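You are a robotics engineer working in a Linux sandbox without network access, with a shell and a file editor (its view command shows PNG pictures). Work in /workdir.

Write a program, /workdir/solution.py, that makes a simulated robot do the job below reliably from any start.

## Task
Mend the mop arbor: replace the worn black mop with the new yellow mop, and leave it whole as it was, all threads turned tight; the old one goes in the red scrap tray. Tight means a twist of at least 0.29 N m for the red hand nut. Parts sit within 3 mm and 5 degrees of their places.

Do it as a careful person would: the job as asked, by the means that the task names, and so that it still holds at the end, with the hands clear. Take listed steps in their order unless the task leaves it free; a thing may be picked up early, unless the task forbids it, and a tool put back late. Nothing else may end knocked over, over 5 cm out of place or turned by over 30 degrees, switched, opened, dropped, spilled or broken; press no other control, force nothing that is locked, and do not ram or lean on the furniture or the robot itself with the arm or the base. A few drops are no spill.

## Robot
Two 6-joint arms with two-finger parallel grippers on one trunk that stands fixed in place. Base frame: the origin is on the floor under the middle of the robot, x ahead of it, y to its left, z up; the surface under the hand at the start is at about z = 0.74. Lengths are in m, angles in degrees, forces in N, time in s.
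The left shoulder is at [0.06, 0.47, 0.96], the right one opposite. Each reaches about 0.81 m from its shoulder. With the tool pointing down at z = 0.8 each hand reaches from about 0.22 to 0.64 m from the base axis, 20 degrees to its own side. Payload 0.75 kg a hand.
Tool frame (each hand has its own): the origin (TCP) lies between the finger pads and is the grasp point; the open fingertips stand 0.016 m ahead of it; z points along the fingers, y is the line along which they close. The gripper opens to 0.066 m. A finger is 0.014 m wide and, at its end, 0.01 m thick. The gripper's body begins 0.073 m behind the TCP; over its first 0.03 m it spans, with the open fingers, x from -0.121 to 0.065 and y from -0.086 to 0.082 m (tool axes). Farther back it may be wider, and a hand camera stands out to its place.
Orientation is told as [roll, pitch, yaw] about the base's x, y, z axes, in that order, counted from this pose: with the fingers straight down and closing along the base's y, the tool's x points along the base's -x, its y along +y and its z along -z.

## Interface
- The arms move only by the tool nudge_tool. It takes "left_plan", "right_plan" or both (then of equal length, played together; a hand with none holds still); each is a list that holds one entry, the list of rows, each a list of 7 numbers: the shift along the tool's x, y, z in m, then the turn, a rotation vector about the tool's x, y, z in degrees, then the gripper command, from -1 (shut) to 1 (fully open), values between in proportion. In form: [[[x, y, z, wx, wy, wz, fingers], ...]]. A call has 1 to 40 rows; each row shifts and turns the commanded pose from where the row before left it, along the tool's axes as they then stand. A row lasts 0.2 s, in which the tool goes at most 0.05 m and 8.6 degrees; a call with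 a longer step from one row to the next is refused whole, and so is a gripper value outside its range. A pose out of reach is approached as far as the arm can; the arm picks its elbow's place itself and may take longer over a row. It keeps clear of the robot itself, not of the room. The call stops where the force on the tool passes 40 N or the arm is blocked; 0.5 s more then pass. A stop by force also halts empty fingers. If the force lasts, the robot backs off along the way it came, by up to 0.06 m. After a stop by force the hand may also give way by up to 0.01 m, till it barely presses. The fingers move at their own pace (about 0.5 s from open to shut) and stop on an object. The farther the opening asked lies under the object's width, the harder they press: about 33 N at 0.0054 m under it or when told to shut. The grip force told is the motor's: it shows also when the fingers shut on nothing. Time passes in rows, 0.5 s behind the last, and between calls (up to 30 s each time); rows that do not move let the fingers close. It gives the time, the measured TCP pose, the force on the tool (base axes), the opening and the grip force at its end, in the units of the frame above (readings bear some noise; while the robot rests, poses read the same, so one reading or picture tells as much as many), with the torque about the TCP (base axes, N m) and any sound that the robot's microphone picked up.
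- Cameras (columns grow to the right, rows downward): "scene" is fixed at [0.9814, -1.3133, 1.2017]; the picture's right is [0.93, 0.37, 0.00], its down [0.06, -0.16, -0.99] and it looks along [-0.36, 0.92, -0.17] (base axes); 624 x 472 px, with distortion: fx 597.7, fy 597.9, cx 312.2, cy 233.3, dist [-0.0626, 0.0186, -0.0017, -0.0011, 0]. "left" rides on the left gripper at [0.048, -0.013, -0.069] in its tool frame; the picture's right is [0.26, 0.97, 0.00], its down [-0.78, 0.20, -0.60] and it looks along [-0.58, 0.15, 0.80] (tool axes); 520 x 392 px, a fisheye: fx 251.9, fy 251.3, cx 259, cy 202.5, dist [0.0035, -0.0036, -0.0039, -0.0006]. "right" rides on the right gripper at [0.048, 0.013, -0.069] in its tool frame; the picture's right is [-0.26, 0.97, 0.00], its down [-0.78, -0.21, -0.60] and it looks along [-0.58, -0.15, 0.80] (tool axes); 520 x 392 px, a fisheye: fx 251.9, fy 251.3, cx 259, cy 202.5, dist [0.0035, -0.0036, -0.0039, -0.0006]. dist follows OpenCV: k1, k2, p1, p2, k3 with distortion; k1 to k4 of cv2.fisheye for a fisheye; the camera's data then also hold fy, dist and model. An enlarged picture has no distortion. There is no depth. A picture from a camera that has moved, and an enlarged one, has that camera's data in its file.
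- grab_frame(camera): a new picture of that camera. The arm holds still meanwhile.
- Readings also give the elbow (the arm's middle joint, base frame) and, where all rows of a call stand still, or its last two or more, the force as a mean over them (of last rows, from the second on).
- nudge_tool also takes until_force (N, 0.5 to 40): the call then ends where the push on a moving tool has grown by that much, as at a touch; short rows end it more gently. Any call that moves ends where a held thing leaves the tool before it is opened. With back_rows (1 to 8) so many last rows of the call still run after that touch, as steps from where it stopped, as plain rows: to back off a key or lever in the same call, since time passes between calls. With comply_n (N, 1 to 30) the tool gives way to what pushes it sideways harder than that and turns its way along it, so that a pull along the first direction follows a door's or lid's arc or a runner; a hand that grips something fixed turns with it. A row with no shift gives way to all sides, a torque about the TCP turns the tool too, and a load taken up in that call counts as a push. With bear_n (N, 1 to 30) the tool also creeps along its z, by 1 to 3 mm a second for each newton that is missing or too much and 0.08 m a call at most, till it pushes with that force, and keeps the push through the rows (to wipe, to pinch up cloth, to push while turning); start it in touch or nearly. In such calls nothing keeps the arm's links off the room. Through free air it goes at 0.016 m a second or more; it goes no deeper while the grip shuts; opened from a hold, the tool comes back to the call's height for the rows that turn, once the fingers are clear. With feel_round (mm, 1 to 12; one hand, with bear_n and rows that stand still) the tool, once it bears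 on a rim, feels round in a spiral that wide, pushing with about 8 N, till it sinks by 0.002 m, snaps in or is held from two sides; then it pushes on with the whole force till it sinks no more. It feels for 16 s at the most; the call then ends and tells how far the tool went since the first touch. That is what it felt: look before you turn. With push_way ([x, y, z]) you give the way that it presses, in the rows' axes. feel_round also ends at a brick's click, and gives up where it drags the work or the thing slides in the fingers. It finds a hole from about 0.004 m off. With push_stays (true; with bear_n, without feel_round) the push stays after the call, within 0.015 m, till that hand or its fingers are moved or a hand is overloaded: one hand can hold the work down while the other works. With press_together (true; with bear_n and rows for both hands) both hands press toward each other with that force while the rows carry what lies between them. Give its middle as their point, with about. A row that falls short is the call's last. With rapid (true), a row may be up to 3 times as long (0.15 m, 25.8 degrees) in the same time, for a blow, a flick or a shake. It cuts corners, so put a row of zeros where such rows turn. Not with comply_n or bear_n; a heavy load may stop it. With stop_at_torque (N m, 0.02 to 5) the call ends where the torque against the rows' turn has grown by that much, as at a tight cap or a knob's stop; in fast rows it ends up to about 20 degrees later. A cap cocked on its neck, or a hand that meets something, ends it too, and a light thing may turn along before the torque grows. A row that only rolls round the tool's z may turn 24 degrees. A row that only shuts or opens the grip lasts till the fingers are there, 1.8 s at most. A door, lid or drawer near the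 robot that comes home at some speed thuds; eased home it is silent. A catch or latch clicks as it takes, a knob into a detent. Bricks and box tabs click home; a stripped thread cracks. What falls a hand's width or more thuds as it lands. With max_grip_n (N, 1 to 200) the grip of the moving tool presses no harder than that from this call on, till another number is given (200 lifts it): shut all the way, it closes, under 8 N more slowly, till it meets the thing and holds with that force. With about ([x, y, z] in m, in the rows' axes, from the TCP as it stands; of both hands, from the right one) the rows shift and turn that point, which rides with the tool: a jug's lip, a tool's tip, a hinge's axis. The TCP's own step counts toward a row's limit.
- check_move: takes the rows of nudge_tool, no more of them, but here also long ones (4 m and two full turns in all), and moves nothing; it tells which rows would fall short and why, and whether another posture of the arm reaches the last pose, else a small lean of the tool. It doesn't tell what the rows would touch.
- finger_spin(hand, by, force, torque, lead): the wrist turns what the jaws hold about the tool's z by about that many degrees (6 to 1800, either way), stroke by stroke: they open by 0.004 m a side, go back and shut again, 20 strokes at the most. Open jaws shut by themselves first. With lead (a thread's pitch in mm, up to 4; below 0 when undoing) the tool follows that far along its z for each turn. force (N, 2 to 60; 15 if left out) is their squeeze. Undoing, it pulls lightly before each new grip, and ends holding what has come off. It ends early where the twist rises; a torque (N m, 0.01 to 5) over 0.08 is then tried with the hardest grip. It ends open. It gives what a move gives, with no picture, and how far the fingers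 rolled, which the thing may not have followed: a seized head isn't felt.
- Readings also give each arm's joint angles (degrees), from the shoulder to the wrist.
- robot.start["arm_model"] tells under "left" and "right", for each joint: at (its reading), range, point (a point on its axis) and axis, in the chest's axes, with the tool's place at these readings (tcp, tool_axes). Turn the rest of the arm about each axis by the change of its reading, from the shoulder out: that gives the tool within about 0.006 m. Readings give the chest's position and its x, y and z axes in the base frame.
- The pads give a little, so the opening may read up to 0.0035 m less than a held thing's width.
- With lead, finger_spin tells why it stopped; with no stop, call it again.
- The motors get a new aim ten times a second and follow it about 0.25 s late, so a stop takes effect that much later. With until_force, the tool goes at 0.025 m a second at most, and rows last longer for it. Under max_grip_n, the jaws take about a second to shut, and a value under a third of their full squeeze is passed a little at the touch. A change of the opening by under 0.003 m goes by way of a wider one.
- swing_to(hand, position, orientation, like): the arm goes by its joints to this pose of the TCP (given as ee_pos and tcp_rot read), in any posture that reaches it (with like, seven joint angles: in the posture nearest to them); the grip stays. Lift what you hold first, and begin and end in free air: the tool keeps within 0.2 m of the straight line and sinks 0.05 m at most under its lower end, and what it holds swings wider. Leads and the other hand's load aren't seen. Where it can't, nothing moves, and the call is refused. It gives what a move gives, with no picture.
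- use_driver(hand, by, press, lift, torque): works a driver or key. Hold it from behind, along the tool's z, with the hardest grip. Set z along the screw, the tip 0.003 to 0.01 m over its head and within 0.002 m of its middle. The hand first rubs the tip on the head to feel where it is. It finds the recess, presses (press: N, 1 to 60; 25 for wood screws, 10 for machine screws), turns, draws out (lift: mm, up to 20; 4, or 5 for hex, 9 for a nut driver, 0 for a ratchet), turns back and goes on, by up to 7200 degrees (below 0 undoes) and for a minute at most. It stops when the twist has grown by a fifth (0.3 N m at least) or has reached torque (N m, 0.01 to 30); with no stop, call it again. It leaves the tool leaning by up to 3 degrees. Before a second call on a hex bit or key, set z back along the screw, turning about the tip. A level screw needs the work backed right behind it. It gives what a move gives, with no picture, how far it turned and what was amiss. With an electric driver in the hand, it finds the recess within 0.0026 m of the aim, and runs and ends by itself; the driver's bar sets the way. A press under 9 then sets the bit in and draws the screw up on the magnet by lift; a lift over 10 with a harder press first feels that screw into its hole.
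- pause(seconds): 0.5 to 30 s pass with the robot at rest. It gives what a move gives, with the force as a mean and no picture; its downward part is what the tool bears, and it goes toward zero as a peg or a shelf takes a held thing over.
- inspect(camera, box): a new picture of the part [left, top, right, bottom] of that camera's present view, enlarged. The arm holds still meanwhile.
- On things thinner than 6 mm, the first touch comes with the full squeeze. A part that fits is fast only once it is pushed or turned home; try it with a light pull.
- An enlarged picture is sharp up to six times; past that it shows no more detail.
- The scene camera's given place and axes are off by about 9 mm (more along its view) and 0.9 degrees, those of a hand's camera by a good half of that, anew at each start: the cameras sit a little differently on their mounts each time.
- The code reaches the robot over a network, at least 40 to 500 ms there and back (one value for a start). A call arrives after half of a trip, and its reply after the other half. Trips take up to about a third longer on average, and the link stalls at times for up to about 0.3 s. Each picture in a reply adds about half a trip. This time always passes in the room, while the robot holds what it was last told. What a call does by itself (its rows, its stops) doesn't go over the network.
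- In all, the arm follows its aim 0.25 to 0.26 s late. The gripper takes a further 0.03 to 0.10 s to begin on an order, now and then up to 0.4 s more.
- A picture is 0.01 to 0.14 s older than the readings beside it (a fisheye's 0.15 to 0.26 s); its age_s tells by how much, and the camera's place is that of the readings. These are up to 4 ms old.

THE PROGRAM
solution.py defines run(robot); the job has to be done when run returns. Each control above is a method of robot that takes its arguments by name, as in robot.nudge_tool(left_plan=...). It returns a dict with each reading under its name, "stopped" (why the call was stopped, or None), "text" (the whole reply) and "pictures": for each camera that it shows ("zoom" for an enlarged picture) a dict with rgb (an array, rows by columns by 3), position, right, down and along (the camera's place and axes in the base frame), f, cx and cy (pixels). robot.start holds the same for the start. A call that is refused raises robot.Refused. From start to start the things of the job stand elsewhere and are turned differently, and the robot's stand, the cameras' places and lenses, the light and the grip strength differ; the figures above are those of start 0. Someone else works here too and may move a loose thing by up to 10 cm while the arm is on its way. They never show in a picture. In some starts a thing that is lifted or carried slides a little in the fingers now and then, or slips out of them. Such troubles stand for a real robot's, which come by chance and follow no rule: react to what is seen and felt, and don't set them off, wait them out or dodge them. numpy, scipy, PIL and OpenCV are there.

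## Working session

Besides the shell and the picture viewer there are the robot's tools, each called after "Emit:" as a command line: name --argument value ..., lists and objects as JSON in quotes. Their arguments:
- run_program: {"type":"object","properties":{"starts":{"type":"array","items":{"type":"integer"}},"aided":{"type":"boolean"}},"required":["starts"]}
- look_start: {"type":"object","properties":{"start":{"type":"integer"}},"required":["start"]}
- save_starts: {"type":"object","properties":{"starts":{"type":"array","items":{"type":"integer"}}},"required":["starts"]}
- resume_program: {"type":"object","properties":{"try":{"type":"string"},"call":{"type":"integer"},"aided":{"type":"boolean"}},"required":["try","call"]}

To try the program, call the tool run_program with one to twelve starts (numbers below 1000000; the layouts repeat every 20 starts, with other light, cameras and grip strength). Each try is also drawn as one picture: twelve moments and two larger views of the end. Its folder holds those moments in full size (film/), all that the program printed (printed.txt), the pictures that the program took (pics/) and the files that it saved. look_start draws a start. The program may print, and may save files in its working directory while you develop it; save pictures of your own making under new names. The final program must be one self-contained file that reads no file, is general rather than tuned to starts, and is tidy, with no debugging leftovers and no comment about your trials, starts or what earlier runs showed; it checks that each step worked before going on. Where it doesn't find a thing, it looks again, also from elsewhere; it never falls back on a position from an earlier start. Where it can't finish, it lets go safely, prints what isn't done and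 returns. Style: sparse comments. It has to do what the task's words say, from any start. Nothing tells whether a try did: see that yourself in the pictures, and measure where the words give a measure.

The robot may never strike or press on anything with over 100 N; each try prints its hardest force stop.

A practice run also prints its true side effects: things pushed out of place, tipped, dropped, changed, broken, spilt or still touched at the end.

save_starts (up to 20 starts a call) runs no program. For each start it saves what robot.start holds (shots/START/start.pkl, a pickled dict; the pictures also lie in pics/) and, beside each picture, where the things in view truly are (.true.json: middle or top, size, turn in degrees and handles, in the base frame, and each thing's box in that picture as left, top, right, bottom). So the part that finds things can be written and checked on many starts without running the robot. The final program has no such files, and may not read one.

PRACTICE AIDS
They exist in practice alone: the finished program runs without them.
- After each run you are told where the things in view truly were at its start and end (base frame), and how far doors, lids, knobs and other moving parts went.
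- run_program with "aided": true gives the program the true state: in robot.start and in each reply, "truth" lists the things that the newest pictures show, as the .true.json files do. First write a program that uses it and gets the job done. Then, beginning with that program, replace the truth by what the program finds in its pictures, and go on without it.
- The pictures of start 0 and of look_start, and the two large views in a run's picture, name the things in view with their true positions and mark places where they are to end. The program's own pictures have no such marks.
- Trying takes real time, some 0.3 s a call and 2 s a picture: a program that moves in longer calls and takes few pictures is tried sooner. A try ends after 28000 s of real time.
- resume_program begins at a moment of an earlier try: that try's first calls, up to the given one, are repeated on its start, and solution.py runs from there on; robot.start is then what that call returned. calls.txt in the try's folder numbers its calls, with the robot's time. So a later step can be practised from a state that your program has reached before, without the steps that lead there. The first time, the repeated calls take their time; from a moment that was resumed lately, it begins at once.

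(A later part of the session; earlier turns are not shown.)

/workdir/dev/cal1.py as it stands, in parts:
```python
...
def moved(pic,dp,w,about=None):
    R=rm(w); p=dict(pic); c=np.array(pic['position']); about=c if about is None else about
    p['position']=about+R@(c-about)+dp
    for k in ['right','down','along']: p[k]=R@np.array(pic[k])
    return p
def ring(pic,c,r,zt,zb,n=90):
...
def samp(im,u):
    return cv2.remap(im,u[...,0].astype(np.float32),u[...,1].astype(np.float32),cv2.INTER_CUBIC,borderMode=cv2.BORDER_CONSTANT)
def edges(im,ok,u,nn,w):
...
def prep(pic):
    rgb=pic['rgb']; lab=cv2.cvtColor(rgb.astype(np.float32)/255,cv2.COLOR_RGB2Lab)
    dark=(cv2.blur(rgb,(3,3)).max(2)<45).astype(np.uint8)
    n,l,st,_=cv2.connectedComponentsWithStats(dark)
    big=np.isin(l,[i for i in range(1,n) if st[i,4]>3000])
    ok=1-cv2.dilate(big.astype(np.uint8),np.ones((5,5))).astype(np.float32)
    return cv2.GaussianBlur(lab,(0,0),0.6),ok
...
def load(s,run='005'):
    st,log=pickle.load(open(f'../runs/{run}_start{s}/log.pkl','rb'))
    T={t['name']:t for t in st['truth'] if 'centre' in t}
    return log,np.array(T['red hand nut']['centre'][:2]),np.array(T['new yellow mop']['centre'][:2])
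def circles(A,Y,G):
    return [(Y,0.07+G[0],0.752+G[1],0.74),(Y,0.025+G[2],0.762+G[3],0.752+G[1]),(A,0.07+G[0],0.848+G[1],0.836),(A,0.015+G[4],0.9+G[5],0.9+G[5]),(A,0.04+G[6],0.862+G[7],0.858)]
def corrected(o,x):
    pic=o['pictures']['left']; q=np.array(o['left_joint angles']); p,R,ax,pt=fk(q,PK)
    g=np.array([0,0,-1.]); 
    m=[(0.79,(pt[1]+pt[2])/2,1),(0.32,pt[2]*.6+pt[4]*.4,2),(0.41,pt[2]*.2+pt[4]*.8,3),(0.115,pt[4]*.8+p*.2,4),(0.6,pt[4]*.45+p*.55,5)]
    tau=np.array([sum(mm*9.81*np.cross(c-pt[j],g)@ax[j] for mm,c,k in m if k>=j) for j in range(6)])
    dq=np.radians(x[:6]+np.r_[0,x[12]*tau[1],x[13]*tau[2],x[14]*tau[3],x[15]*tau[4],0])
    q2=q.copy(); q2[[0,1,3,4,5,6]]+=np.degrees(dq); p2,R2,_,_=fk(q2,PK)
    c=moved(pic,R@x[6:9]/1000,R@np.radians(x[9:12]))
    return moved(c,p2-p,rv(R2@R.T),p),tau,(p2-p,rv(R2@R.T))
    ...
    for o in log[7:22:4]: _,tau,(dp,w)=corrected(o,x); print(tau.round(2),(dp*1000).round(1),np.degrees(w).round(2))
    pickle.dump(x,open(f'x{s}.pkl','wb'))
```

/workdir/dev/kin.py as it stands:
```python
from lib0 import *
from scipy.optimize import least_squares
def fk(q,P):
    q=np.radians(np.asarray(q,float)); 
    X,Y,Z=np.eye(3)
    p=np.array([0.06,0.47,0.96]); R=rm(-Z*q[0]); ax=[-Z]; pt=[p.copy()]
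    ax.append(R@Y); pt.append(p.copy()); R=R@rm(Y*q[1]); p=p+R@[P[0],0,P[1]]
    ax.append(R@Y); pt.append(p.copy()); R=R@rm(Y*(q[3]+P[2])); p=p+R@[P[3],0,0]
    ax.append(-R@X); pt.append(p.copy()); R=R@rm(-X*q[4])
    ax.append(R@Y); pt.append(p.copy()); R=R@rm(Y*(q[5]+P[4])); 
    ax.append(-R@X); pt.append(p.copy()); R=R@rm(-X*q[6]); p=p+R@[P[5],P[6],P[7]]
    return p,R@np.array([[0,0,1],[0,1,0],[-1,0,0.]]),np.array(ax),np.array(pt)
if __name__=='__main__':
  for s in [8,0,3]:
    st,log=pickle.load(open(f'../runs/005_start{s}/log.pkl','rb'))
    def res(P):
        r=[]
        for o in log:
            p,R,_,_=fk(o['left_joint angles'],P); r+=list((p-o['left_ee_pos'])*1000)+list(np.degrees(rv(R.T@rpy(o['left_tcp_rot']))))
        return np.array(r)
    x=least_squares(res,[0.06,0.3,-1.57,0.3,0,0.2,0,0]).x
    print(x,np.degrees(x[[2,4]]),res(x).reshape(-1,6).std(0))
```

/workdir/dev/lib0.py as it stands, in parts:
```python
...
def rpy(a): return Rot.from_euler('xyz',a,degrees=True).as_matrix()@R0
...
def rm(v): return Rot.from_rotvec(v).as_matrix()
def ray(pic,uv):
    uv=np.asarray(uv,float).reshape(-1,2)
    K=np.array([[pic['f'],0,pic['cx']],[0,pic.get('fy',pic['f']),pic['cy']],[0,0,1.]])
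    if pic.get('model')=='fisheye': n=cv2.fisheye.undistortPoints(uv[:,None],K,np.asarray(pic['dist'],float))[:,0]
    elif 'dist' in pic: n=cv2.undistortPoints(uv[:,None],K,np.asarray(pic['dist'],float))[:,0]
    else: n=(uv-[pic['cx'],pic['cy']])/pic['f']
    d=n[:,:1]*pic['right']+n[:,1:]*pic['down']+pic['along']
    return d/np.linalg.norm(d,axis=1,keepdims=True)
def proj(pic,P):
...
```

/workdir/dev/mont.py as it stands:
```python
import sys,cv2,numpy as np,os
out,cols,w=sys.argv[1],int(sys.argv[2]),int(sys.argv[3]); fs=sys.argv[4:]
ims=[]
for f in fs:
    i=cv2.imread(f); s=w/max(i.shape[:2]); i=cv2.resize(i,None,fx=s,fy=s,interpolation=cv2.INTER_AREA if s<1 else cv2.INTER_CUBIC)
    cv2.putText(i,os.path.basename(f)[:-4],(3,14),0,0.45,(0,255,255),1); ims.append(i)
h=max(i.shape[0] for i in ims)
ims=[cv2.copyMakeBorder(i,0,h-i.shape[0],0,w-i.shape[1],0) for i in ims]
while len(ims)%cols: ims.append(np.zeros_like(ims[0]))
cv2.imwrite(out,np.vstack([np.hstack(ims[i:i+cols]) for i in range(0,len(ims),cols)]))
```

```bash
cd /workdir/dev; cat > cal2.py <<'E'
from cal1 import *
import time
def vrot(ax,a):
    return Rot.from_rotvec(np.asarray(ax,float)[None]*a[:,None]).as_matrix()
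X,Y_,Z=np.eye(3)
def vfk(q):
    R=vrot(-Z,q[:,0])@vrot(Y_,q[:,1]); p=np.array([0.06,0.47,0.96])+R@[0.05955,0,0.3]
    R=R@vrot(Y_,q[:,2]-np.pi/2); p=p+R@[0.3,0,0]
    R=R@vrot(-X,q[:,3])@vrot(Y_,q[:,4])@vrot(-X,q[:,5]); p=p+R@[0.1997,0,0]
    return p,R@np.array([[0,0,1],[0,1,0],[-1,0,0.]])
def camof(pic): return np.array(pic['position']),np.stack([pic['right'],pic['down'],pic['along']],1)
def sift_tracks(log,pics,ims):
    sift=cv2.SIFT_create(contrastThreshold=0.008); F=[]
    for o,p,(lab,ok) in zip(log,pics,ims):
        g=cv2.cvtColor(p['rgb'],cv2.COLOR_RGB2GRAY)
        k,d=sift.detectAndCompute(g,cv2.erode((ok*255).astype(np.uint8),np.ones((7,7))))
        u=np.array([a.pt for a in k]); sz=np.array([a.size for a in k]); m=sz<8
        F.append((u[m],d[m],ray(p,u[m])))
    M=[]
    for i in range(len(F)):
        for j in range(i):
            mm=cv2.BFMatcher().knnMatch(F[i][1],F[j][1],k=2)
            ij=np.array([(a.queryIdx,a.trainIdx) for a,b in mm if a.distance<0.7*b.distance]).reshape(-1,2)
            a,b=F[i][2][ij[:,0]],F[j][2][ij[:,1]]; t=pics[i]['position']-pics[j]['position']
            if np.linalg.norm(t)<0.02: continue
            n=np.cross(t,b); n/=np.linalg.norm(n,axis=1,keepdims=True); e=(n*a).sum(1)*252
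            for k in np.where(abs(e)<4)[0]: M.append((i,j,*F[i][0][ij[k,0]],*F[j][0][ij[k,1]]))
    return np.array(M)
for s in [8,0,3]:
    log,A,Y=load(s); log=log[5:]; x0=pickle.load(open(f'x{s}.pkl','rb')); N=len(log)
    ims=[prep(o['pictures']['left']) for o in log]; cor=[corrected(o,x0) for o in log]; pics=[c[0] for c in cor]; tau=np.array([c[1] for c in cor])
    I=[];K=[];D=[];Fc=[]
    def craw(i,e): 
        p=log[i]['pictures']['left']; return ray(p,e)@camof(p)[1]
    for i,o in enumerate(log):
        for k,c in enumerate(circles(A,Y,x0[16:]/1000)):
            P,u,nn,f=ring(pics[i],*c)
            if (samp(ims[i][1],u[None])>0.5).mean()<0.4 or np.linalg.norm(u[0]-u[45])<14 or k==4: continue
            e,st=edges(*ims[i],u,nn,2.5); m=st>4
            if m.sum()<5: continue
            I+=[i]*m.sum(); K+=[k]*m.sum(); D.append(craw(i,e[m])); Fc.append(f[m])
    I,K,D,Fc=np.array(I),np.array(K),np.vstack(D),np.concatenate(Fc)
    M=sift_tracks(log,pics,ims); mi,mj=M[:,0].astype(int),M[:,1].astype(int); da=craw(0,M[:,2:4]); db=craw(0,M[:,4:6]); print('matches',len(M))
    q=np.radians([np.array(o['left_joint angles'])[[0,1,3,4,5,6]] for o in log]); p0,R0_=vfk(q)
    C=[camof(o['pictures']['left']) for o in log]; cp=np.einsum('nji,nj->ni',R0_,np.array([c[0] for c in C])-p0); cR=R0_.transpose(0,2,1)@np.array([c[1] for c in C])
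    def res(x,free=None,split=False):
        dq=x[:6]+tau*np.r_[0,x[12:16],0]+(0 if free is None else free.reshape(N,6))
        p,R=vfk(q+np.radians(dq)); P=p+np.einsum('nij,nj->ni',R,cp+x[6:9]/1000); RR=R@rm(np.radians(x[9:12]))@cR
        cc=circles(A,Y+x[24:26]/1000,x[16:24]/1000); cen=np.array([c[0] for c in cc])[K]; g=np.array([c[1:] for c in cc])[K]
        d=np.einsum('nij,nj->ni',RR[I],D); t=(np.where(Fc,g[:,2],g[:,1])-P[I,2])/d[:,2]; v=P[I,:2]+t[:,None]*d[:,:2]-cen; r=np.linalg.norm(v,axis=1); v/=r[:,None]
        sc=np.sqrt(1+((v*d[:,:2]).sum(1)/d[:,2])**2); e=(r-g[:,0])/t/sc*252
        a=np.einsum('nij,nj->ni',RR[mi],da); b=np.einsum('nij,nj->ni',RR[mj],db); tt=P[mi]-P[mj]; tt/=np.linalg.norm(tt,axis=1,keepdims=True)
        n1=np.cross(tt,b); n2=np.cross(tt,a); e2=(n1*a).sum(1)/np.sqrt((n1**2).sum(1)+(n2**2).sum(1))*252
        if split: return e,e2
        return np.concatenate([e,e2,x[:6]/3,x[6:9]/5,x[9:12]*2,x[12:16],x[16:]]+([] if free is None else [free/0.5]))
    x=np.r_[x0,0,0]; x[[5,11]]=0; x[6:9]=rm([0,0,-np.radians(x0[11])])@(x0[6:9]+cp[0]*1000)-cp[0]*1000 if 0 else x0[6:9]
    x=least_squares(res,x,loss='soft_l1',f_scale=0.5,max_nfev=30).x
    print(s,x.round(2),[np.median(abs(e)).round(3) for e in res(x,split=True)])
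    def f2(z): return res(z[:26],z[26:])
    z=least_squares(f2,np.r_[x,np.zeros(6*N)],loss='cauchy',f_scale=0.5,max_nfev=10).x
    print(s,z[:26].round(2),[np.median(abs(e)).round(3) for e in res(z[:26],z[26:],split=True)])
    fr=z[26:].reshape(N,6); mv=np.sign(np.round(np.degrees(np.diff(q,axis=0))/4)); print('std',fr.std(0),'corr',[np.polyfit(mv[:,j],fr[1:,j],1)[0].round(2) for j in range(6)])
    pickle.dump((q,tau,z,cp,cR),open(f'z{s}.pkl','wb'))
    if s==8:
        for i in range(N): print(np.degrees(q[i]).round(0),fr[i].round(2),tau[i,3:5].round(2))
E
time OMP_NUM_THREADS=1 python3 cal2.py
```

```text
matches 45634
8 [ 1.61  1.68 -0.64 -4.89  0.44 -0.58  7.31  1.82 -5.54 -0.03 -0.14  0.05 -0.07 -0.08 -0.69 -0.3  -0.05 -0.36 -0.65 -0.22 -1.12  0.22 -0.    0.    0.37  0.51] [np.float64(0.363), np.float64(0.198)]
8 [ 1.91  1.22 -0.87 -5.2   0.34 -0.72  6.48  1.64 -4.16 -0.1  -0.08  0.01 -0.02  0.01 -0.1  -0.72 -0.47  0.45 -0.56  0.39 -1.18  0.24 -0.    0.    2.8  -0.21] [np.float64(0.19), np.float64(0.131)]
std [0.1154 0.1461 0.3353 0.1244 0.2575 0.1887] corr [np.float64(-0.05), np.float64(-0.04), np.float64(0.06), np.float64(0.04), np.float64(0.01), np.float64(0.04)]
[ 37.  -7.  84.   0. 104.  37.] [ 0.16 -0.21  0.44  0.02 -0.34 -0.04] [-0.   -0.01]
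[41. -1. 93.  0. 88. 41.] [-0.01 -0.1   0.26  0.02 -0.23 -0.11] [-0.  0.]
[41. -1. 93. -0. 88. -3.] [-0.04 -0.03  0.23  0.07 -0.19 -0.11] [0. 0.]
[41. -1. 93. -0. 88. 71.] [ 0.02 -0.06  0.16  0.04 -0.14 -0.09] [0. 0.]
[37.  7. 93.  9. 91. 36.] [ 0.05 -0.1   0.11  0.01 -0.15  0.03] [-0.1  -0.14]
[ 41.   3. 107.  -0.  71.  41.] [-0.01 -0.1   0.17 -0.03 -0.12  0.02] [ 0.   -0.01]
[36. 14. 93. 10. 92. 52.] [ 0.07 -0.16  0.    0.01 -0.06  0.1 ] [-0.12 -0.23]
[50. 18. 68. -0. 94.  1.] [-0.12  0.07 -0.07  0.11  0.07 -0.21] [ 0. -0.]
[50. 18. 68. -0. 94. 50.] [-0.06  0.02 -0.05  0.05  0.06 -0.21] [ 0. -0.]
[ 50.  18.  68.  -0.  94. 100.] [ 0.03  0.06 -0.04 -0.02  0.04 -0.07] [0. 0.]
[ 50.  18.  68.  -0.  94. 150.] [ 0.05  0.11 -0.13 -0.07  0.11 -0.08] [ 0. -0.]
[ 50.  18.  80.  -0.  82. 150.] [-0.01  0.08 -0.14 -0.07  0.14 -0.04] [0.   0.01]
[ 50.  18.  80.  -0.  81. 100.] [-0.02  0.01  0.01 -0.06  0.01 -0.03] [0. 0.]
[50. 18. 80. -0. 81. 51.] [-0.09 -0.01 -0.01  0.04  0.07 -0.13] [0. 0.]
[50. 20. 84. -0. 76. 50.] [-0.1  -0.02 -0.03  0.03  0.11 -0.12] [0.   0.01]
[50. 20. 84. -0. 76.  1.] [-0.15 -0.01  0.01  0.05  0.09 -0.17] [0. 0.]
[ 50.  20.  84.  -0.  76. -49.] [-0.19  0.06 -0.15  0.07  0.23 -0.2 ] [0. 0.]
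[50. 11. 99. -0. 55. -0.] [-0.19  0.03  0.07  0.11  0.08 -0.21] [0.   0.17]
[50. 30. 68. -0. 96.  0.] [-0.15  0.07 -0.26  0.02  0.17 -0.19] [ 0.   -0.18]
[ 50.  39.  47.  -0. 120.   0.] [-0.14  0.38 -0.89 -0.03  0.47 -0.26] [ 0.  -0.3]
[ 42.   1. 101.  -0.  79.  -8.] [-0.11 -0.06  0.2   0.08 -0.15 -0.13] [ 0.   -0.01]
[ 27. -14. 117.   0.  77. -23.] [ 0.06  0.04  0.25  0.03 -0.43  0.03] [-0. -0.]
[ 27.  -7. 130.   0.  57. -23.] [ 0.03  0.05  0.07 -0.08 -0.22  0.18] [-0.    0.01]
[ 27.  -7. 130.   0.  56. -63.] [ 0.02  0.2  -0.06 -0.09 -0.16  0.17] [-0.    0.01]
[  27.   -0.  134.    0.   46. -103.] [-0.06  0.16 -0.16 -0.16  0.02  0.23] [0.   0.01]
[ 27.  -0. 134.   0.  45. -64.] [-0.08  0.08 -0.09 -0.08 -0.04  0.11] [-0.    0.01]
[ 27.  -0. 134.   0.  46. -14.] [-0.04 -0.08  0.09 -0.13 -0.15  0.21] [-0.  0.]
[ 32.  -6. 143. -15.  31.  45.] [-0.05  0.05  0.18 -0.6  -0.23  0.64] [0.06 0.13]
[ 32. -20. 134. -10.  54.  38.] [ 0.05  0.08  0.4  -0.24 -0.53  0.28] [0.09 0.13]
[21. 19. 80.  7. 89. 40.] [ 0.28 -0.02 -0.3   0.03  0.1   0.25] [-0.08 -0.1 ]
[20. 22. 91.  9. 72. 56.] [ 0.24 -0.18 -0.17  0.05  0.06  0.25] [-0.1  -0.06]
[29. 28. 85.  0. 67. 79.] [ 0.08 -0.1  -0.26  0.    0.22  0.04] [-0. -0.]
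[29. 24. 70.  0. 88. 10.] [ 0.18  0.06 -0.33 -0.01  0.19  0.07] [-0.   -0.02]
[ 36.  52.  18.   0. 110.   8.] [ 0.1  -0.05 -0.11  0.13  0.15  0.22] [-0. -0.]
[36. 47. 45. -1. 79.  8.] [ 0.1   0.59 -1.48 -0.05  0.97 -0.01] [0.02 0.1 ]
[ 37.  56.  17.  -0. 106.   9.] [ 0.08 -0.15  0.07  0.12  0.1   0.24] [0.   0.02]
[ 26. -14. 114.   1.  69.  27.] [ 0.23 -0.06  0.27 -0.03 -0.32  0.14] [-0.01  0.14]
matches 29944
0 [-0.18 -0.59  0.31  0.92 -0.66  2.1   2.91  2.4  -0.65 -0.43  0.83  0.52  0.04  0.01  0.26  0.14 -0.72  0.35 -0.82  0.28 -1.09 -0.36  0.   -0.    0.7  -1.24] [np.float64(0.274), np.float64(0.179)]
0 [-0.12 -0.2  -0.01  0.79 -0.82  1.05  3.3   1.69 -1.1  -0.44  0.83 -0.57 -0.01  0.12 -0.06  0.1  -0.42 -0.85 -0.5  -1.06 -1.06 -1.22 -0.    0.    1.19 -0.29] [np.float64(0.186), np.float64(0.145)]
std [0.0757 0.3063 0.6314 0.0441 0.3244 0.0957] corr [np.float64(0.01), np.float64(-0.04), np.float64(-0.21), np.float64(0.02), np.float64(-0.1), np.float64(-0.02)]
matches 34764
3 [-0.64  1.63 -0.68 -0.11  1.85 -0.14 10.1   0.32 -6.24  0.01 -0.34 -0.05 -0.1  -0.1  -0.69  0.08  0.25 -2.16 -0.71 -1.83 -0.93 -2.01 -0.   -0.   -1.58  2.25] [np.float64(0.398), np.float64(0.238)]
3 [-0.59  1.01 -0.32 -0.07  1.94 -0.28  9.9   0.31 -4.77 -0.09 -0.26  0.04  0.01 -0.26 -0.42 -0.29  0.09 -2.13 -0.52 -2.   -0.97 -1.96 -0.    0.   -0.74  1.36] [np.float64(0.207), np.float64(0.14)]
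std [0.1059 0.1685 0.4507 0.0626 0.3249 0.1105] corr [np.float64(-0.03), np.float64(-0.04), np.float64(0.14), np.float64(-0.03), np.float64(0.07), np.float64(-0.01)]
real	4m35.474s
user	5m32.155s
sys	0m11.595s
```

```bash
cd /workdir/dev; cat > arm.py <<'E'
import cv2
import numpy as np
from scipy.optimize import least_squares
from scipy.spatial.transform import Rotation

X, Y, Z = np.eye(3)
DOWN = np.diag([-1.0, 1.0, -1.0])
FULL_GAP = 0.066
TIP = 0.016
JOINT_LAG = np.radians([0.27, 0.42, 0.45, 0.25, 0.2, 0.4])


def turn(vector):
    return Rotation.from_rotvec(vector).as_matrix()


def turn_of(matrix):
    return Rotation.from_matrix(matrix).as_rotvec()


def norm(v):
    return np.linalg.norm(v, axis=-1)


def unit(v):
    return v / np.maximum(norm(v), 1e-12)[..., None]


def at(xy, z):
    return np.array([xy[0], xy[1], z])


def hand_axes(yaw, lean=0.0):
    """Fingers down, yawed; a positive lean swings the fingertips away from the camera's side."""
    return turn(Z * np.radians(yaw)) @ turn(-Y * np.radians(lean)) @ DOWN


class Arm:
    """One arm. Its poses are corrected by the joint offsets that the camera finds."""

    def __init__(self, robot, side):
        self.robot, self.side = robot, side
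        model = robot.start["arm_model"][side]
        chest, axes = np.array(robot.start["chest position"]), np.array(robot.start["chest axes"])
        self.used = [i for i, (low, high) in enumerate(model["range"]) if high > low]
        self.home = np.radians(model["at"])[self.used]
        self.limits = np.radians(model["range"])[self.used]
        self.points = chest + np.array(model["point"])[self.used] @ axes
        self.spins = unit(np.array(model["axis"])[self.used] @ axes)
        self.home_pos = chest + np.array(model["tcp"]) @ axes
        self.home_rot = Rotation.from_matrix((np.array(model["tool_axes"]) @ axes).T).as_matrix()
        self.shoulder = self.points[1]
        self.offsets = np.zeros(6)
        self.pushed = np.zeros(6)
        self.fingers = 1.0
        self.read(robot.start)

    def forward(self, joints):
        rot, shift, spins, points = np.eye(3), np.zeros(3), [], []
        for step, spin, point in zip(turn(self.spins * (joints - self.home)[:, None]), self.spins, self.points):
            spins.append(rot @ spin)
            points.append(rot @ point + shift)
            shift, rot = shift + rot @ (point - step @ point), rot @ step
        pos = rot @ self.home_pos + shift
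        return pos, rot @ self.home_rot, np.vstack([np.cross(spins, pos - np.array(points)).T, np.transpose(spins)])

    def inverse(self, pos, rot, joints):
        """The joint angles for a pose, or None where it is out of reach."""
        for _ in range(40):
            p, r, jacobian = self.forward(joints)
            miss = np.r_[pos - p, turn_of(rot @ r.T)]
            if norm(miss) < 1e-6:
                return joints
            step = np.linalg.solve(jacobian.T @ jacobian + 1e-7 * np.eye(6), jacobian.T @ miss)
            joints = joints + step * min(1.0, 0.3 / abs(step).max())
        return None

    def read(self, reply):
        side = self.side
        self.reply = reply
        self.read_pos = np.array(reply[side + "_ee_pos"])
        self.read_rot = Rotation.from_euler("xyz", reply[side + "_tcp_rot"], degrees=True).as_matrix() @ DOWN
        coarse = np.radians(reply[side + "_joint angles"])[self.used]
        fine = self.inverse(self.read_pos, self.read_rot, coarse)
        self.joints = coarse if fine is None or abs(fine - coarse).max() > 0.02 else fine
        self.gap = reply[side + "_finger_gap"]
        self.force = np.array(reply.get(side + "_mean force", reply[side + "_force"]))
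        self.pos, self.rot, _ = self.forward(self.joints + self.offsets)
        return reply

    def send(self, rows, **options):
        for first in range(0, len(rows), 40):
            plan = [[float(v) for v in row] + [self.fingers] for row in rows[first:first + 40]]
            reply = self.read(self.robot.nudge_tool(**{self.side + "_plan": [plan]}, **options))
            if reply["stopped"]:
                self.pushed[:] = 0
                break
        return reply

    def rows_to(self, pos, rot, stride):
        """Rows along a straight line, with the joints' friction lag led in advance."""
        count = int(max(1, np.ceil(norm(pos - self.pos) / stride),
                        np.ceil(np.degrees(norm(turn_of(self.rot.T @ rot))) / 6.5)))
        swing = turn_of(self.rot.T @ rot)
        joints, pushed = self.joints + self.offsets, self.pushed.copy()
        p, r, _ = self.forward(self.joints + pushed * JOINT_LAG)
        rows = []
        for share in np.arange(1, count + 1) / count:
            goal = self.inverse(self.pos + share * (pos - self.pos), self.rot @ turn(share * swing), joints)
            if goal is None:
                raise Trouble("a pose is out of reach")
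            pushed = np.clip(pushed + (goal - joints) / np.radians(0.06), -self.lead, self.lead)
            joints = goal
            p_next, r_next, _ = self.forward(joints - self.offsets + pushed * JOINT_LAG)
            rows.append(np.r_[r.T @ (p_next - p), np.degrees(turn_of(r.T @ r_next))])
            p, r = p_next, r_next
        return rows, pushed

    def move(self, pos, rot, stride=0.025, **options):
        rows, self.pushed = self.rows_to(pos, rot, stride)
        return self.send(rows + [np.zeros(6)] * self.wait, **options)


class Trouble(Exception):
    pass
E
cat > e3.py <<'E'
import pickle
def run(robot):
    L=Arm(robot,'left'); R=Arm(robot,'right'); L.lead=R.lead=0.8; L.wait=R.wait=0
    R.move(np.array([0.30,-0.2,1.05]),hand_axes(30))
    A=np.array([0.347,0.15,0.96]); f=open('out.txt','w'); rng=np.random.default_rng(0)
    for lead,wait in [(0,0),(0.5,0),(0.8,0),(0.8,2),(1.0,0)]:
        L.lead=lead; L.wait=wait; E=[]
        for t in range(6):
            L.move(A+np.r_[rng.normal(size=2)*0.02,0.04],hand_axes(-50+rng.normal()*10))
            e=[]
            for i in range(6):
                L.move(A,hand_axes(-50)); d=L.pos+TIP*L.rot[:,2]-(A-TIP*Z); e.append([norm(d[:2])*1000,abs(d[2])*1000,np.degrees(norm(turn_of(L.rot@hand_axes(-50).T)[:2]))])
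            E.append(e)
        print(lead,wait,'\n',np.sqrt((np.array(E)**2).mean(0)).T.round(2),file=f)
    L.lead=0.8;L.wait=0
    L.move(np.array([0.40,0.12,1.02]),hand_axes(0))
    R.move(np.array([0.40,-0.12,1.06]),hand_axes(90,54))
    for yaw in [0,90]:
        L.move(np.array([0.40,0.12,1.02]),hand_axes(yaw))
        r=robot.inspect(camera='right',box=[160,80,360,280])
        pickle.dump((r['pictures']['zoom'],L.pos,L.rot),open(f'side{yaw}.pkl','wb'))
    robot.grab_frame(camera='right')
E
cat arm.py e3.py > ../solution.py
```

```text
(no output)
```

Emit:
run_program --starts '[0]'

```text
start 0: the program ran to its end; ended at 271 s after 218 calls; force stops 0; side effects: none; picture: runs/006_start0/film.png
truly, at the start (base frame, m): brown arbor mop middle [0.347, 0.126, 0.781], turned -45.0 degrees; new yellow mop middle [0.302, 0.445, 0.751], turned -168.0 degrees; blue arbor mop middle [0.347, 0.126, 0.825], turned -45.0 degrees; white arbor mop middle [0.347, 0.126, 0.847], turned -45.0 degrees; steel clamp flange middle [0.347, 0.126, 0.864], turned -45.0 degrees; brass collar middle [0.347, 0.126, 0.876], turned -45.0 degrees; red hand nut middle [0.347, 0.126, 0.891], turned -45.0 degrees; worn black mop middle [0.347, 0.126, 0.803], turned -45.0 degrees; red scrap tray top [0.587, 0.084, 0.744], turned -45.0 degrees; red scrap tray middle [0.587, 0.084, 0.755], turned -45.0 degrees
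truly, at the end (base frame, m): brown arbor mop middle [0.347, 0.126, 0.781], turned -45.0 degrees; new yellow mop middle [0.302, 0.445, 0.751], turned -168.0 degrees; blue arbor mop middle [0.347, 0.126, 0.825], turned -45.0 degrees; white arbor mop middle [0.347, 0.126, 0.847], turned -45.0 degrees; steel clamp flange middle [0.347, 0.126, 0.864], turned -45.0 degrees; brass collar middle [0.347, 0.126, 0.876], turned -45.0 degrees; red hand nut middle [0.347, 0.126, 0.891], turned -45.0 degrees; worn black mop middle [0.347, 0.126, 0.803], turned -45.0 degrees; red scrap tray top [0.587, 0.084, 0.744], turned -45.0 degrees; red scrap tray middle [0.587, 0.084, 0.755], turned -45.0 degrees
```

```bash
cd /workdir; cat runs/006_start0/out.txt; python3 dev/mont.py pics/a.png 3 520 $(ls runs/006_start0/pics/*.png | tail -3)
```

```text
0 0 
 [[5.15 1.65 1.24 1.54 1.58 1.5 ]
 [9.13 1.69 1.19 1.38 1.78 1.67]
 [1.22 0.3  0.25 0.32 0.46 0.42]]
0.5 0 
 [[3.79 0.69 1.47 1.44 1.44 1.24]
 [7.22 1.06 1.49 1.2  1.11 1.26]
 [0.79 0.36 0.5  0.28 0.29 0.31]]
0.8 0 
 [[2.62 1.25 1.68 1.09 1.4  1.29]
 [4.17 0.76 1.16 1.36 0.68 1.02]
 [0.62 0.27 0.43 0.27 0.32 0.26]]
0.8 2 
 [[2.71 1.32 1.23 1.49 1.09 1.17]
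 [3.79 0.71 0.87 1.28 1.42 0.71]
 [0.57 0.32 0.37 0.35 0.33 0.25]]
1.0 0 
 [[2.25 1.43 1.34 1.62 1.17 1.67]
 [3.62 0.85 1.25 1.67 1.5  0.87]
 [0.7  0.38 0.35 0.35 0.26 0.34]]
```

View /workdir/pics/a.png

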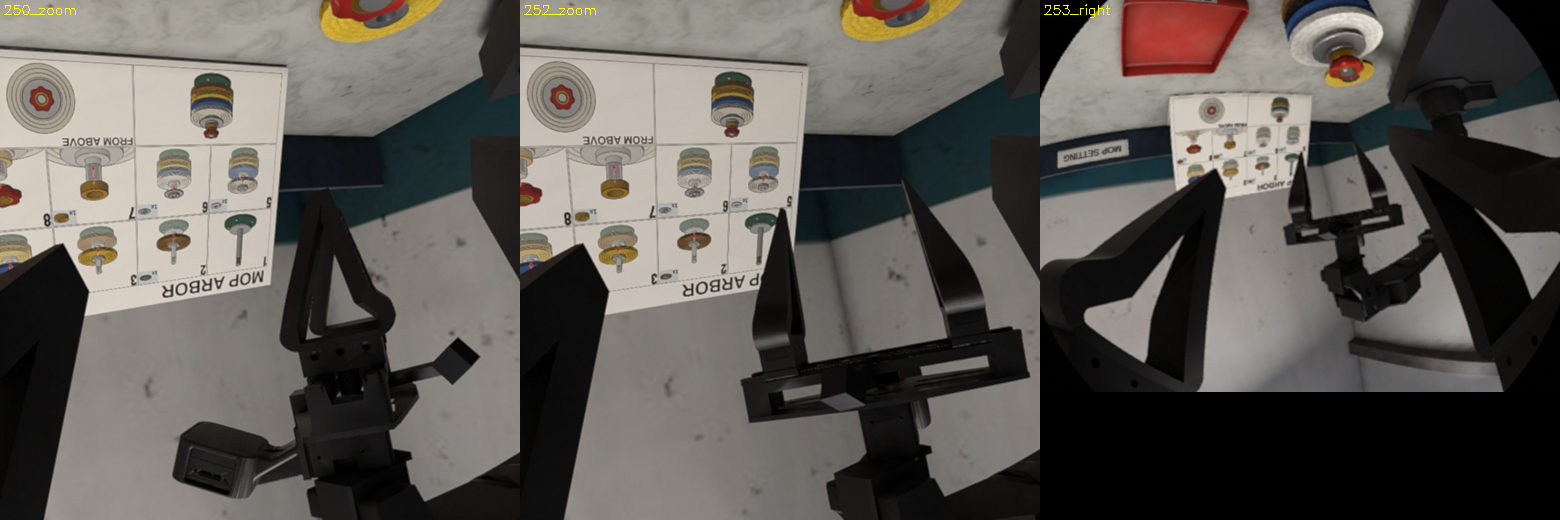

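```bash
cd /workdir/dev; cat > e4.py <<'E'
import pickle
def run(robot):
    L=Arm(robot,'left'); R=Arm(robot,'right'); L.lead=R.lead=0.0; L.wait=R.wait=0
    R.move(np.array([0.30,-0.2,1.05]),hand_axes(30))
    A=np.array([0.347,0.15,0.96])
    L.move(A+[0,0.0,0.03],hand_axes(-50)); L.move(A,hand_axes(-50))
    q0=L.joints.copy(); c=np.zeros(6); log=[]
    def step(d,wait=0):
        nonlocal c
        p,r,_=L.forward(q0+np.radians(c)); c=c+d; p2,r2,_=L.forward(q0+np.radians(c))
        L.send([np.r_[r.T@(p2-p),np.degrees(turn_of(r.T@r2))]]+[np.zeros(6)]*wait)
        log.append((L.reply['time'],c.copy(),np.degrees(L.joints-q0),np.array(L.reply['left_joint angles'])[L.used]-np.degrees(q0)))
    s=np.array([1,-1,1,1,-1,1.])
    for d in [0.15]*12+[0]*4+[-0.15]*20+[0]*4+[0.6,0,0,0.6,0,0,0,-0.6,0,0,-0.6,0,0,-0.6,0,0,0,2,0,0,0,0,-2,0,0,0,0]: step(d*s)
    pickle.dump(log,open('log.pkl','wb'))
E
cat arm.py e4.py > ../solution.py; python3 -c "import matplotlib; print(matplotlib.__version__)"
```

```text
Traceback (most recent call last):
  File "<string>", line 1, in <module>
    import matplotlib; print(matplotlib.__version__)
    ^^^^^^^^^^^^^^^^^
ModuleNotFoundError: No module named 'matplotlib'
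```

Emit:
run_program --starts '[0]' --aided true

```text
start 0: the program ran to its end; ended at 77 s after 70 calls; force stops 0; side effects: none; picture: runs/007_start0/film.png
truly, at the start (base frame, m): brown arbor mop middle [0.347, 0.126, 0.781], turned -45.0 degrees; new yellow mop middle [0.302, 0.445, 0.751], turned -168.0 degrees; blue arbor mop middle [0.347, 0.126, 0.825], turned -45.0 degrees; white arbor mop middle [0.347, 0.126, 0.847], turned -45.0 degrees; steel clamp flange middle [0.347, 0.126, 0.864], turned -45.0 degrees; brass collar middle [0.347, 0.126, 0.876], turned -45.0 degrees; red hand nut middle [0.347, 0.126, 0.891], turned -45.0 degrees; worn black mop middle [0.347, 0.126, 0.803], turned -45.0 degrees; red scrap tray top [0.587, 0.084, 0.744], turned -45.0 degrees; red scrap tray middle [0.587, 0.084, 0.755], turned -45.0 degrees
truly, at the end (base frame, m): brown arbor mop middle [0.347, 0.126, 0.781], turned -45.0 degrees; new yellow mop middle [0.302, 0.445, 0.751], turned -168.0 degrees; blue arbor mop middle [0.347, 0.126, 0.825], turned -45.0 degrees; white arbor mop middle [0.347, 0.126, 0.847], turned -45.0 degrees; steel clamp flange middle [0.347, 0.126, 0.864], turned -45.0 degrees; brass collar middle [0.347, 0.126, 0.876], turned -45.0 degrees; red hand nut middle [0.347, 0.126, 0.891], turned -45.0 degrees; worn black mop middle [0.347, 0.126, 0.803], turned -45.0 degrees; red scrap tray top [0.587, 0.084, 0.744], turned -45.0 degrees; red scrap tray middle [0.587, 0.084, 0.755], turned -45.0 degrees; leaflet middle [0.642, 0.47, 0.873], turned -41.0 degrees
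```

```bash
cd /workdir; python3 -c "
import pickle,numpy as np
np.set_printoptions(precision=2,suppress=True,linewidth=150)
s=np.array([1,-1,1,1,-1,1.])
for t,c,q,q2 in pickle.load(open('runs/007_start0/log.pkl','rb')): print('%.2f'%c[0],' '.join('%5.2f'%v for v in q*s))
"
```

```text
0.15  0.32 -0.07  0.05 -0.00  0.02  0.02
0.30  0.63 -0.05  0.15 -0.01  0.09  0.23
0.45  0.65 -0.11  0.21  0.20  0.31  0.30
0.60  0.91 -0.08  0.25  0.20  0.33  0.56
0.75  0.86 -0.11  0.88  0.61  0.97  0.50
0.90  1.13 -0.08  0.99  0.61  1.15  0.77
1.05  1.38 -0.15  0.85  0.60  0.98  1.03
1.20  1.35  0.01  1.48  1.12  1.55  1.05
1.35  1.42  0.04  1.52  1.12  1.56  1.01
1.50  1.64  0.16  1.54  1.12  1.67  1.33
1.65  1.82  0.23  1.69  1.12  1.75  1.51
1.80  1.96  0.29  1.79  1.53  1.79  1.64
1.80  1.98  0.43  1.97  1.53  1.94  1.75
1.80  1.99  0.45  1.98  1.53  1.92  1.76
1.80  2.00  0.46  1.99  1.53  1.93  1.77
1.80  2.01  0.47  2.03  1.53  1.95  1.78
1.65  2.03  0.53  2.11  1.53  2.07  1.79
1.50  2.02  0.54  2.09  1.53  2.05  1.69
1.35  1.99  0.50  2.01  1.22  1.90  1.55
1.20  1.98  0.55  2.10  1.22  1.64  1.45
1.05  1.81  0.58  2.05  1.12  1.65  1.30
0.90  1.76  0.57  1.75  0.60  1.27  1.20
0.75  1.69  0.52  1.66  0.60  1.13  1.22
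0.60  1.54  0.47  1.58  0.60  1.10  1.08
0.45  1.32  0.42  1.60  0.50  0.97  0.79
0.30  1.29  0.14  1.32  0.49  0.87  0.76
0.15  1.24  0.04  1.24 -0.02  0.80  0.64
-0.00  1.07 -0.09  1.00 -0.13  0.50  0.40
-0.15  0.83 -0.15  0.87 -0.13  0.43  0.16
-0.30  0.57 -0.35  0.74 -0.14  0.29 -0.20
-0.45  0.36 -0.51  0.57 -0.45  0.30 -0.33
-0.60  0.24 -0.63  0.45 -0.66  0.22 -0.50
-0.75  0.16 -0.80  0.32 -0.77  0.06 -0.66
-0.90 -0.12 -0.94  0.21 -0.89 -0.20 -0.91
-1.05 -0.29 -1.11  0.06 -0.90 -0.38 -1.07
-1.20 -0.49 -1.25 -0.12 -0.91 -0.52 -1.18
-1.20 -0.47 -1.26 -0.16 -1.02 -0.64 -1.23
-1.20 -0.48 -1.29 -0.23 -1.02 -0.68 -1.24
-1.20 -0.49 -1.31 -0.25 -1.02 -0.68 -1.25
-1.20 -0.50 -1.34 -0.32 -1.02 -0.72 -1.26
-0.60 -0.32 -1.25 -0.22 -1.00 -0.53 -0.49
-0.60 -0.29 -1.25 -0.22 -1.00 -0.53 -0.45
-0.60 -0.28 -1.26 -0.24 -1.00 -0.54 -0.44
0.00  0.26 -1.27  0.15 -0.37  0.14 -0.05
0.00  0.31 -1.17  0.40 -0.36  0.38 -0.01
0.00  0.31 -1.14  0.44 -0.36  0.40 -0.00
0.00  0.32 -1.13  0.45 -0.36  0.39  0.01
-0.60  0.35 -1.10  0.27 -0.90 -0.19 -0.33
-0.60  0.33 -1.08  0.20 -0.79 -0.18 -0.38
-0.60  0.31 -1.15  0.10 -0.79 -0.22 -0.30
-1.20 -0.19 -1.38 -0.45 -1.44 -1.00 -0.76
-1.20 -0.27 -1.48 -0.62 -1.44 -1.06 -0.84
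-1.20 -0.28 -1.48 -0.65 -1.44 -1.09 -0.85
-1.80 -1.02 -2.00 -1.08 -1.60 -1.57 -1.67
-1.80 -1.03 -2.03 -1.15 -1.60 -1.61 -1.68
-1.80 -1.04 -2.04 -1.18 -1.60 -1.63 -1.69
-1.80 -1.01 -2.06 -1.21 -1.70 -1.64 -1.64
0.20  0.41 -1.50  0.05 -0.06  0.25 -0.17
0.20  0.46 -1.47  0.12 -0.06  0.28 -0.13
0.20  0.47 -1.45  0.13 -0.06  0.29 -0.12
0.20  0.47 -1.45  0.12 -0.06  0.27 -0.12
0.20  0.48 -1.44  0.14 -0.06  0.28 -0.11
-1.80 -1.12 -2.07 -0.93 -1.71 -1.34 -1.74
-1.80 -1.14 -2.10 -1.04 -2.02 -1.40 -1.79
-1.80 -1.15 -2.11 -1.07 -2.02 -1.43 -1.80
-1.80 -1.15 -2.07 -1.02 -2.01 -1.31 -1.81
-1.80 -1.15 -2.08 -1.04 -2.01 -1.32 -1.80
```

```bash
cd /workdir/dev; cat > fing.py <<'E'
from cal1 import *
out=[]
F=np.array([[-0.003,0,0.016],[0.003,0,0.016],[0.003,0.003,0.016],[-0.003,0.003,0.016],[-0.023,0.004,-0.055],[0.022,0.004,-0.055],[0.03,0.012,-0.045],[0.032,0.028,-0.045],[0.03,0.028,-0.06],[-0.023,0.028,-0.055],[0.02,0.006,-0.075],[0.02,0.028,-0.075],[-0.02,0.006,-0.075]])
for s in [8,0,3]:
    log,A,Y=load(s); z=pickle.load(open(f'z{s}.pkl','rb'))[2]
    for i in [0,2,4]:
        o=log[i]; pic=o['pictures']['left']; R=rpy(o['left_tcp_rot']); c=moved(pic,R@z[6:9]/1000,R@np.radians(z[9:12]))
        im=(255*(pic['rgb']/255.)**0.6).astype(np.uint8).copy()
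        for sg in (1,-1):
            P=F*[1,sg,1]+[0,sg*o['left_finger_gap']/2,0]
            P=(P[:,None,None]+(P[None,:,None]-P[:,None,None])*np.linspace(0,1,6)[None,None,:,None]).reshape(-1,3)
            u=proj(c,P@R.T+o['left_ee_pos']); cv2.polylines(im,[cv2.convexHull(u.astype(np.int32))],True,(0,255,0),1)
        out.append(im[100:])
        print(s,o['left_finger_gap'])
cv2.imwrite('../pics/a.png',np.vstack([np.hstack(out[i*3:i*3+3]) for i in range(3)])[:,:,::-1])
E
python3 fing.py | tr '\n' ';'
```

```text
8 0.0659;8 0.0332;8 0.0;0 0.0661;0 0.0331;0 0.0;3 0.0661;3 0.0331;3 0.0001;
```

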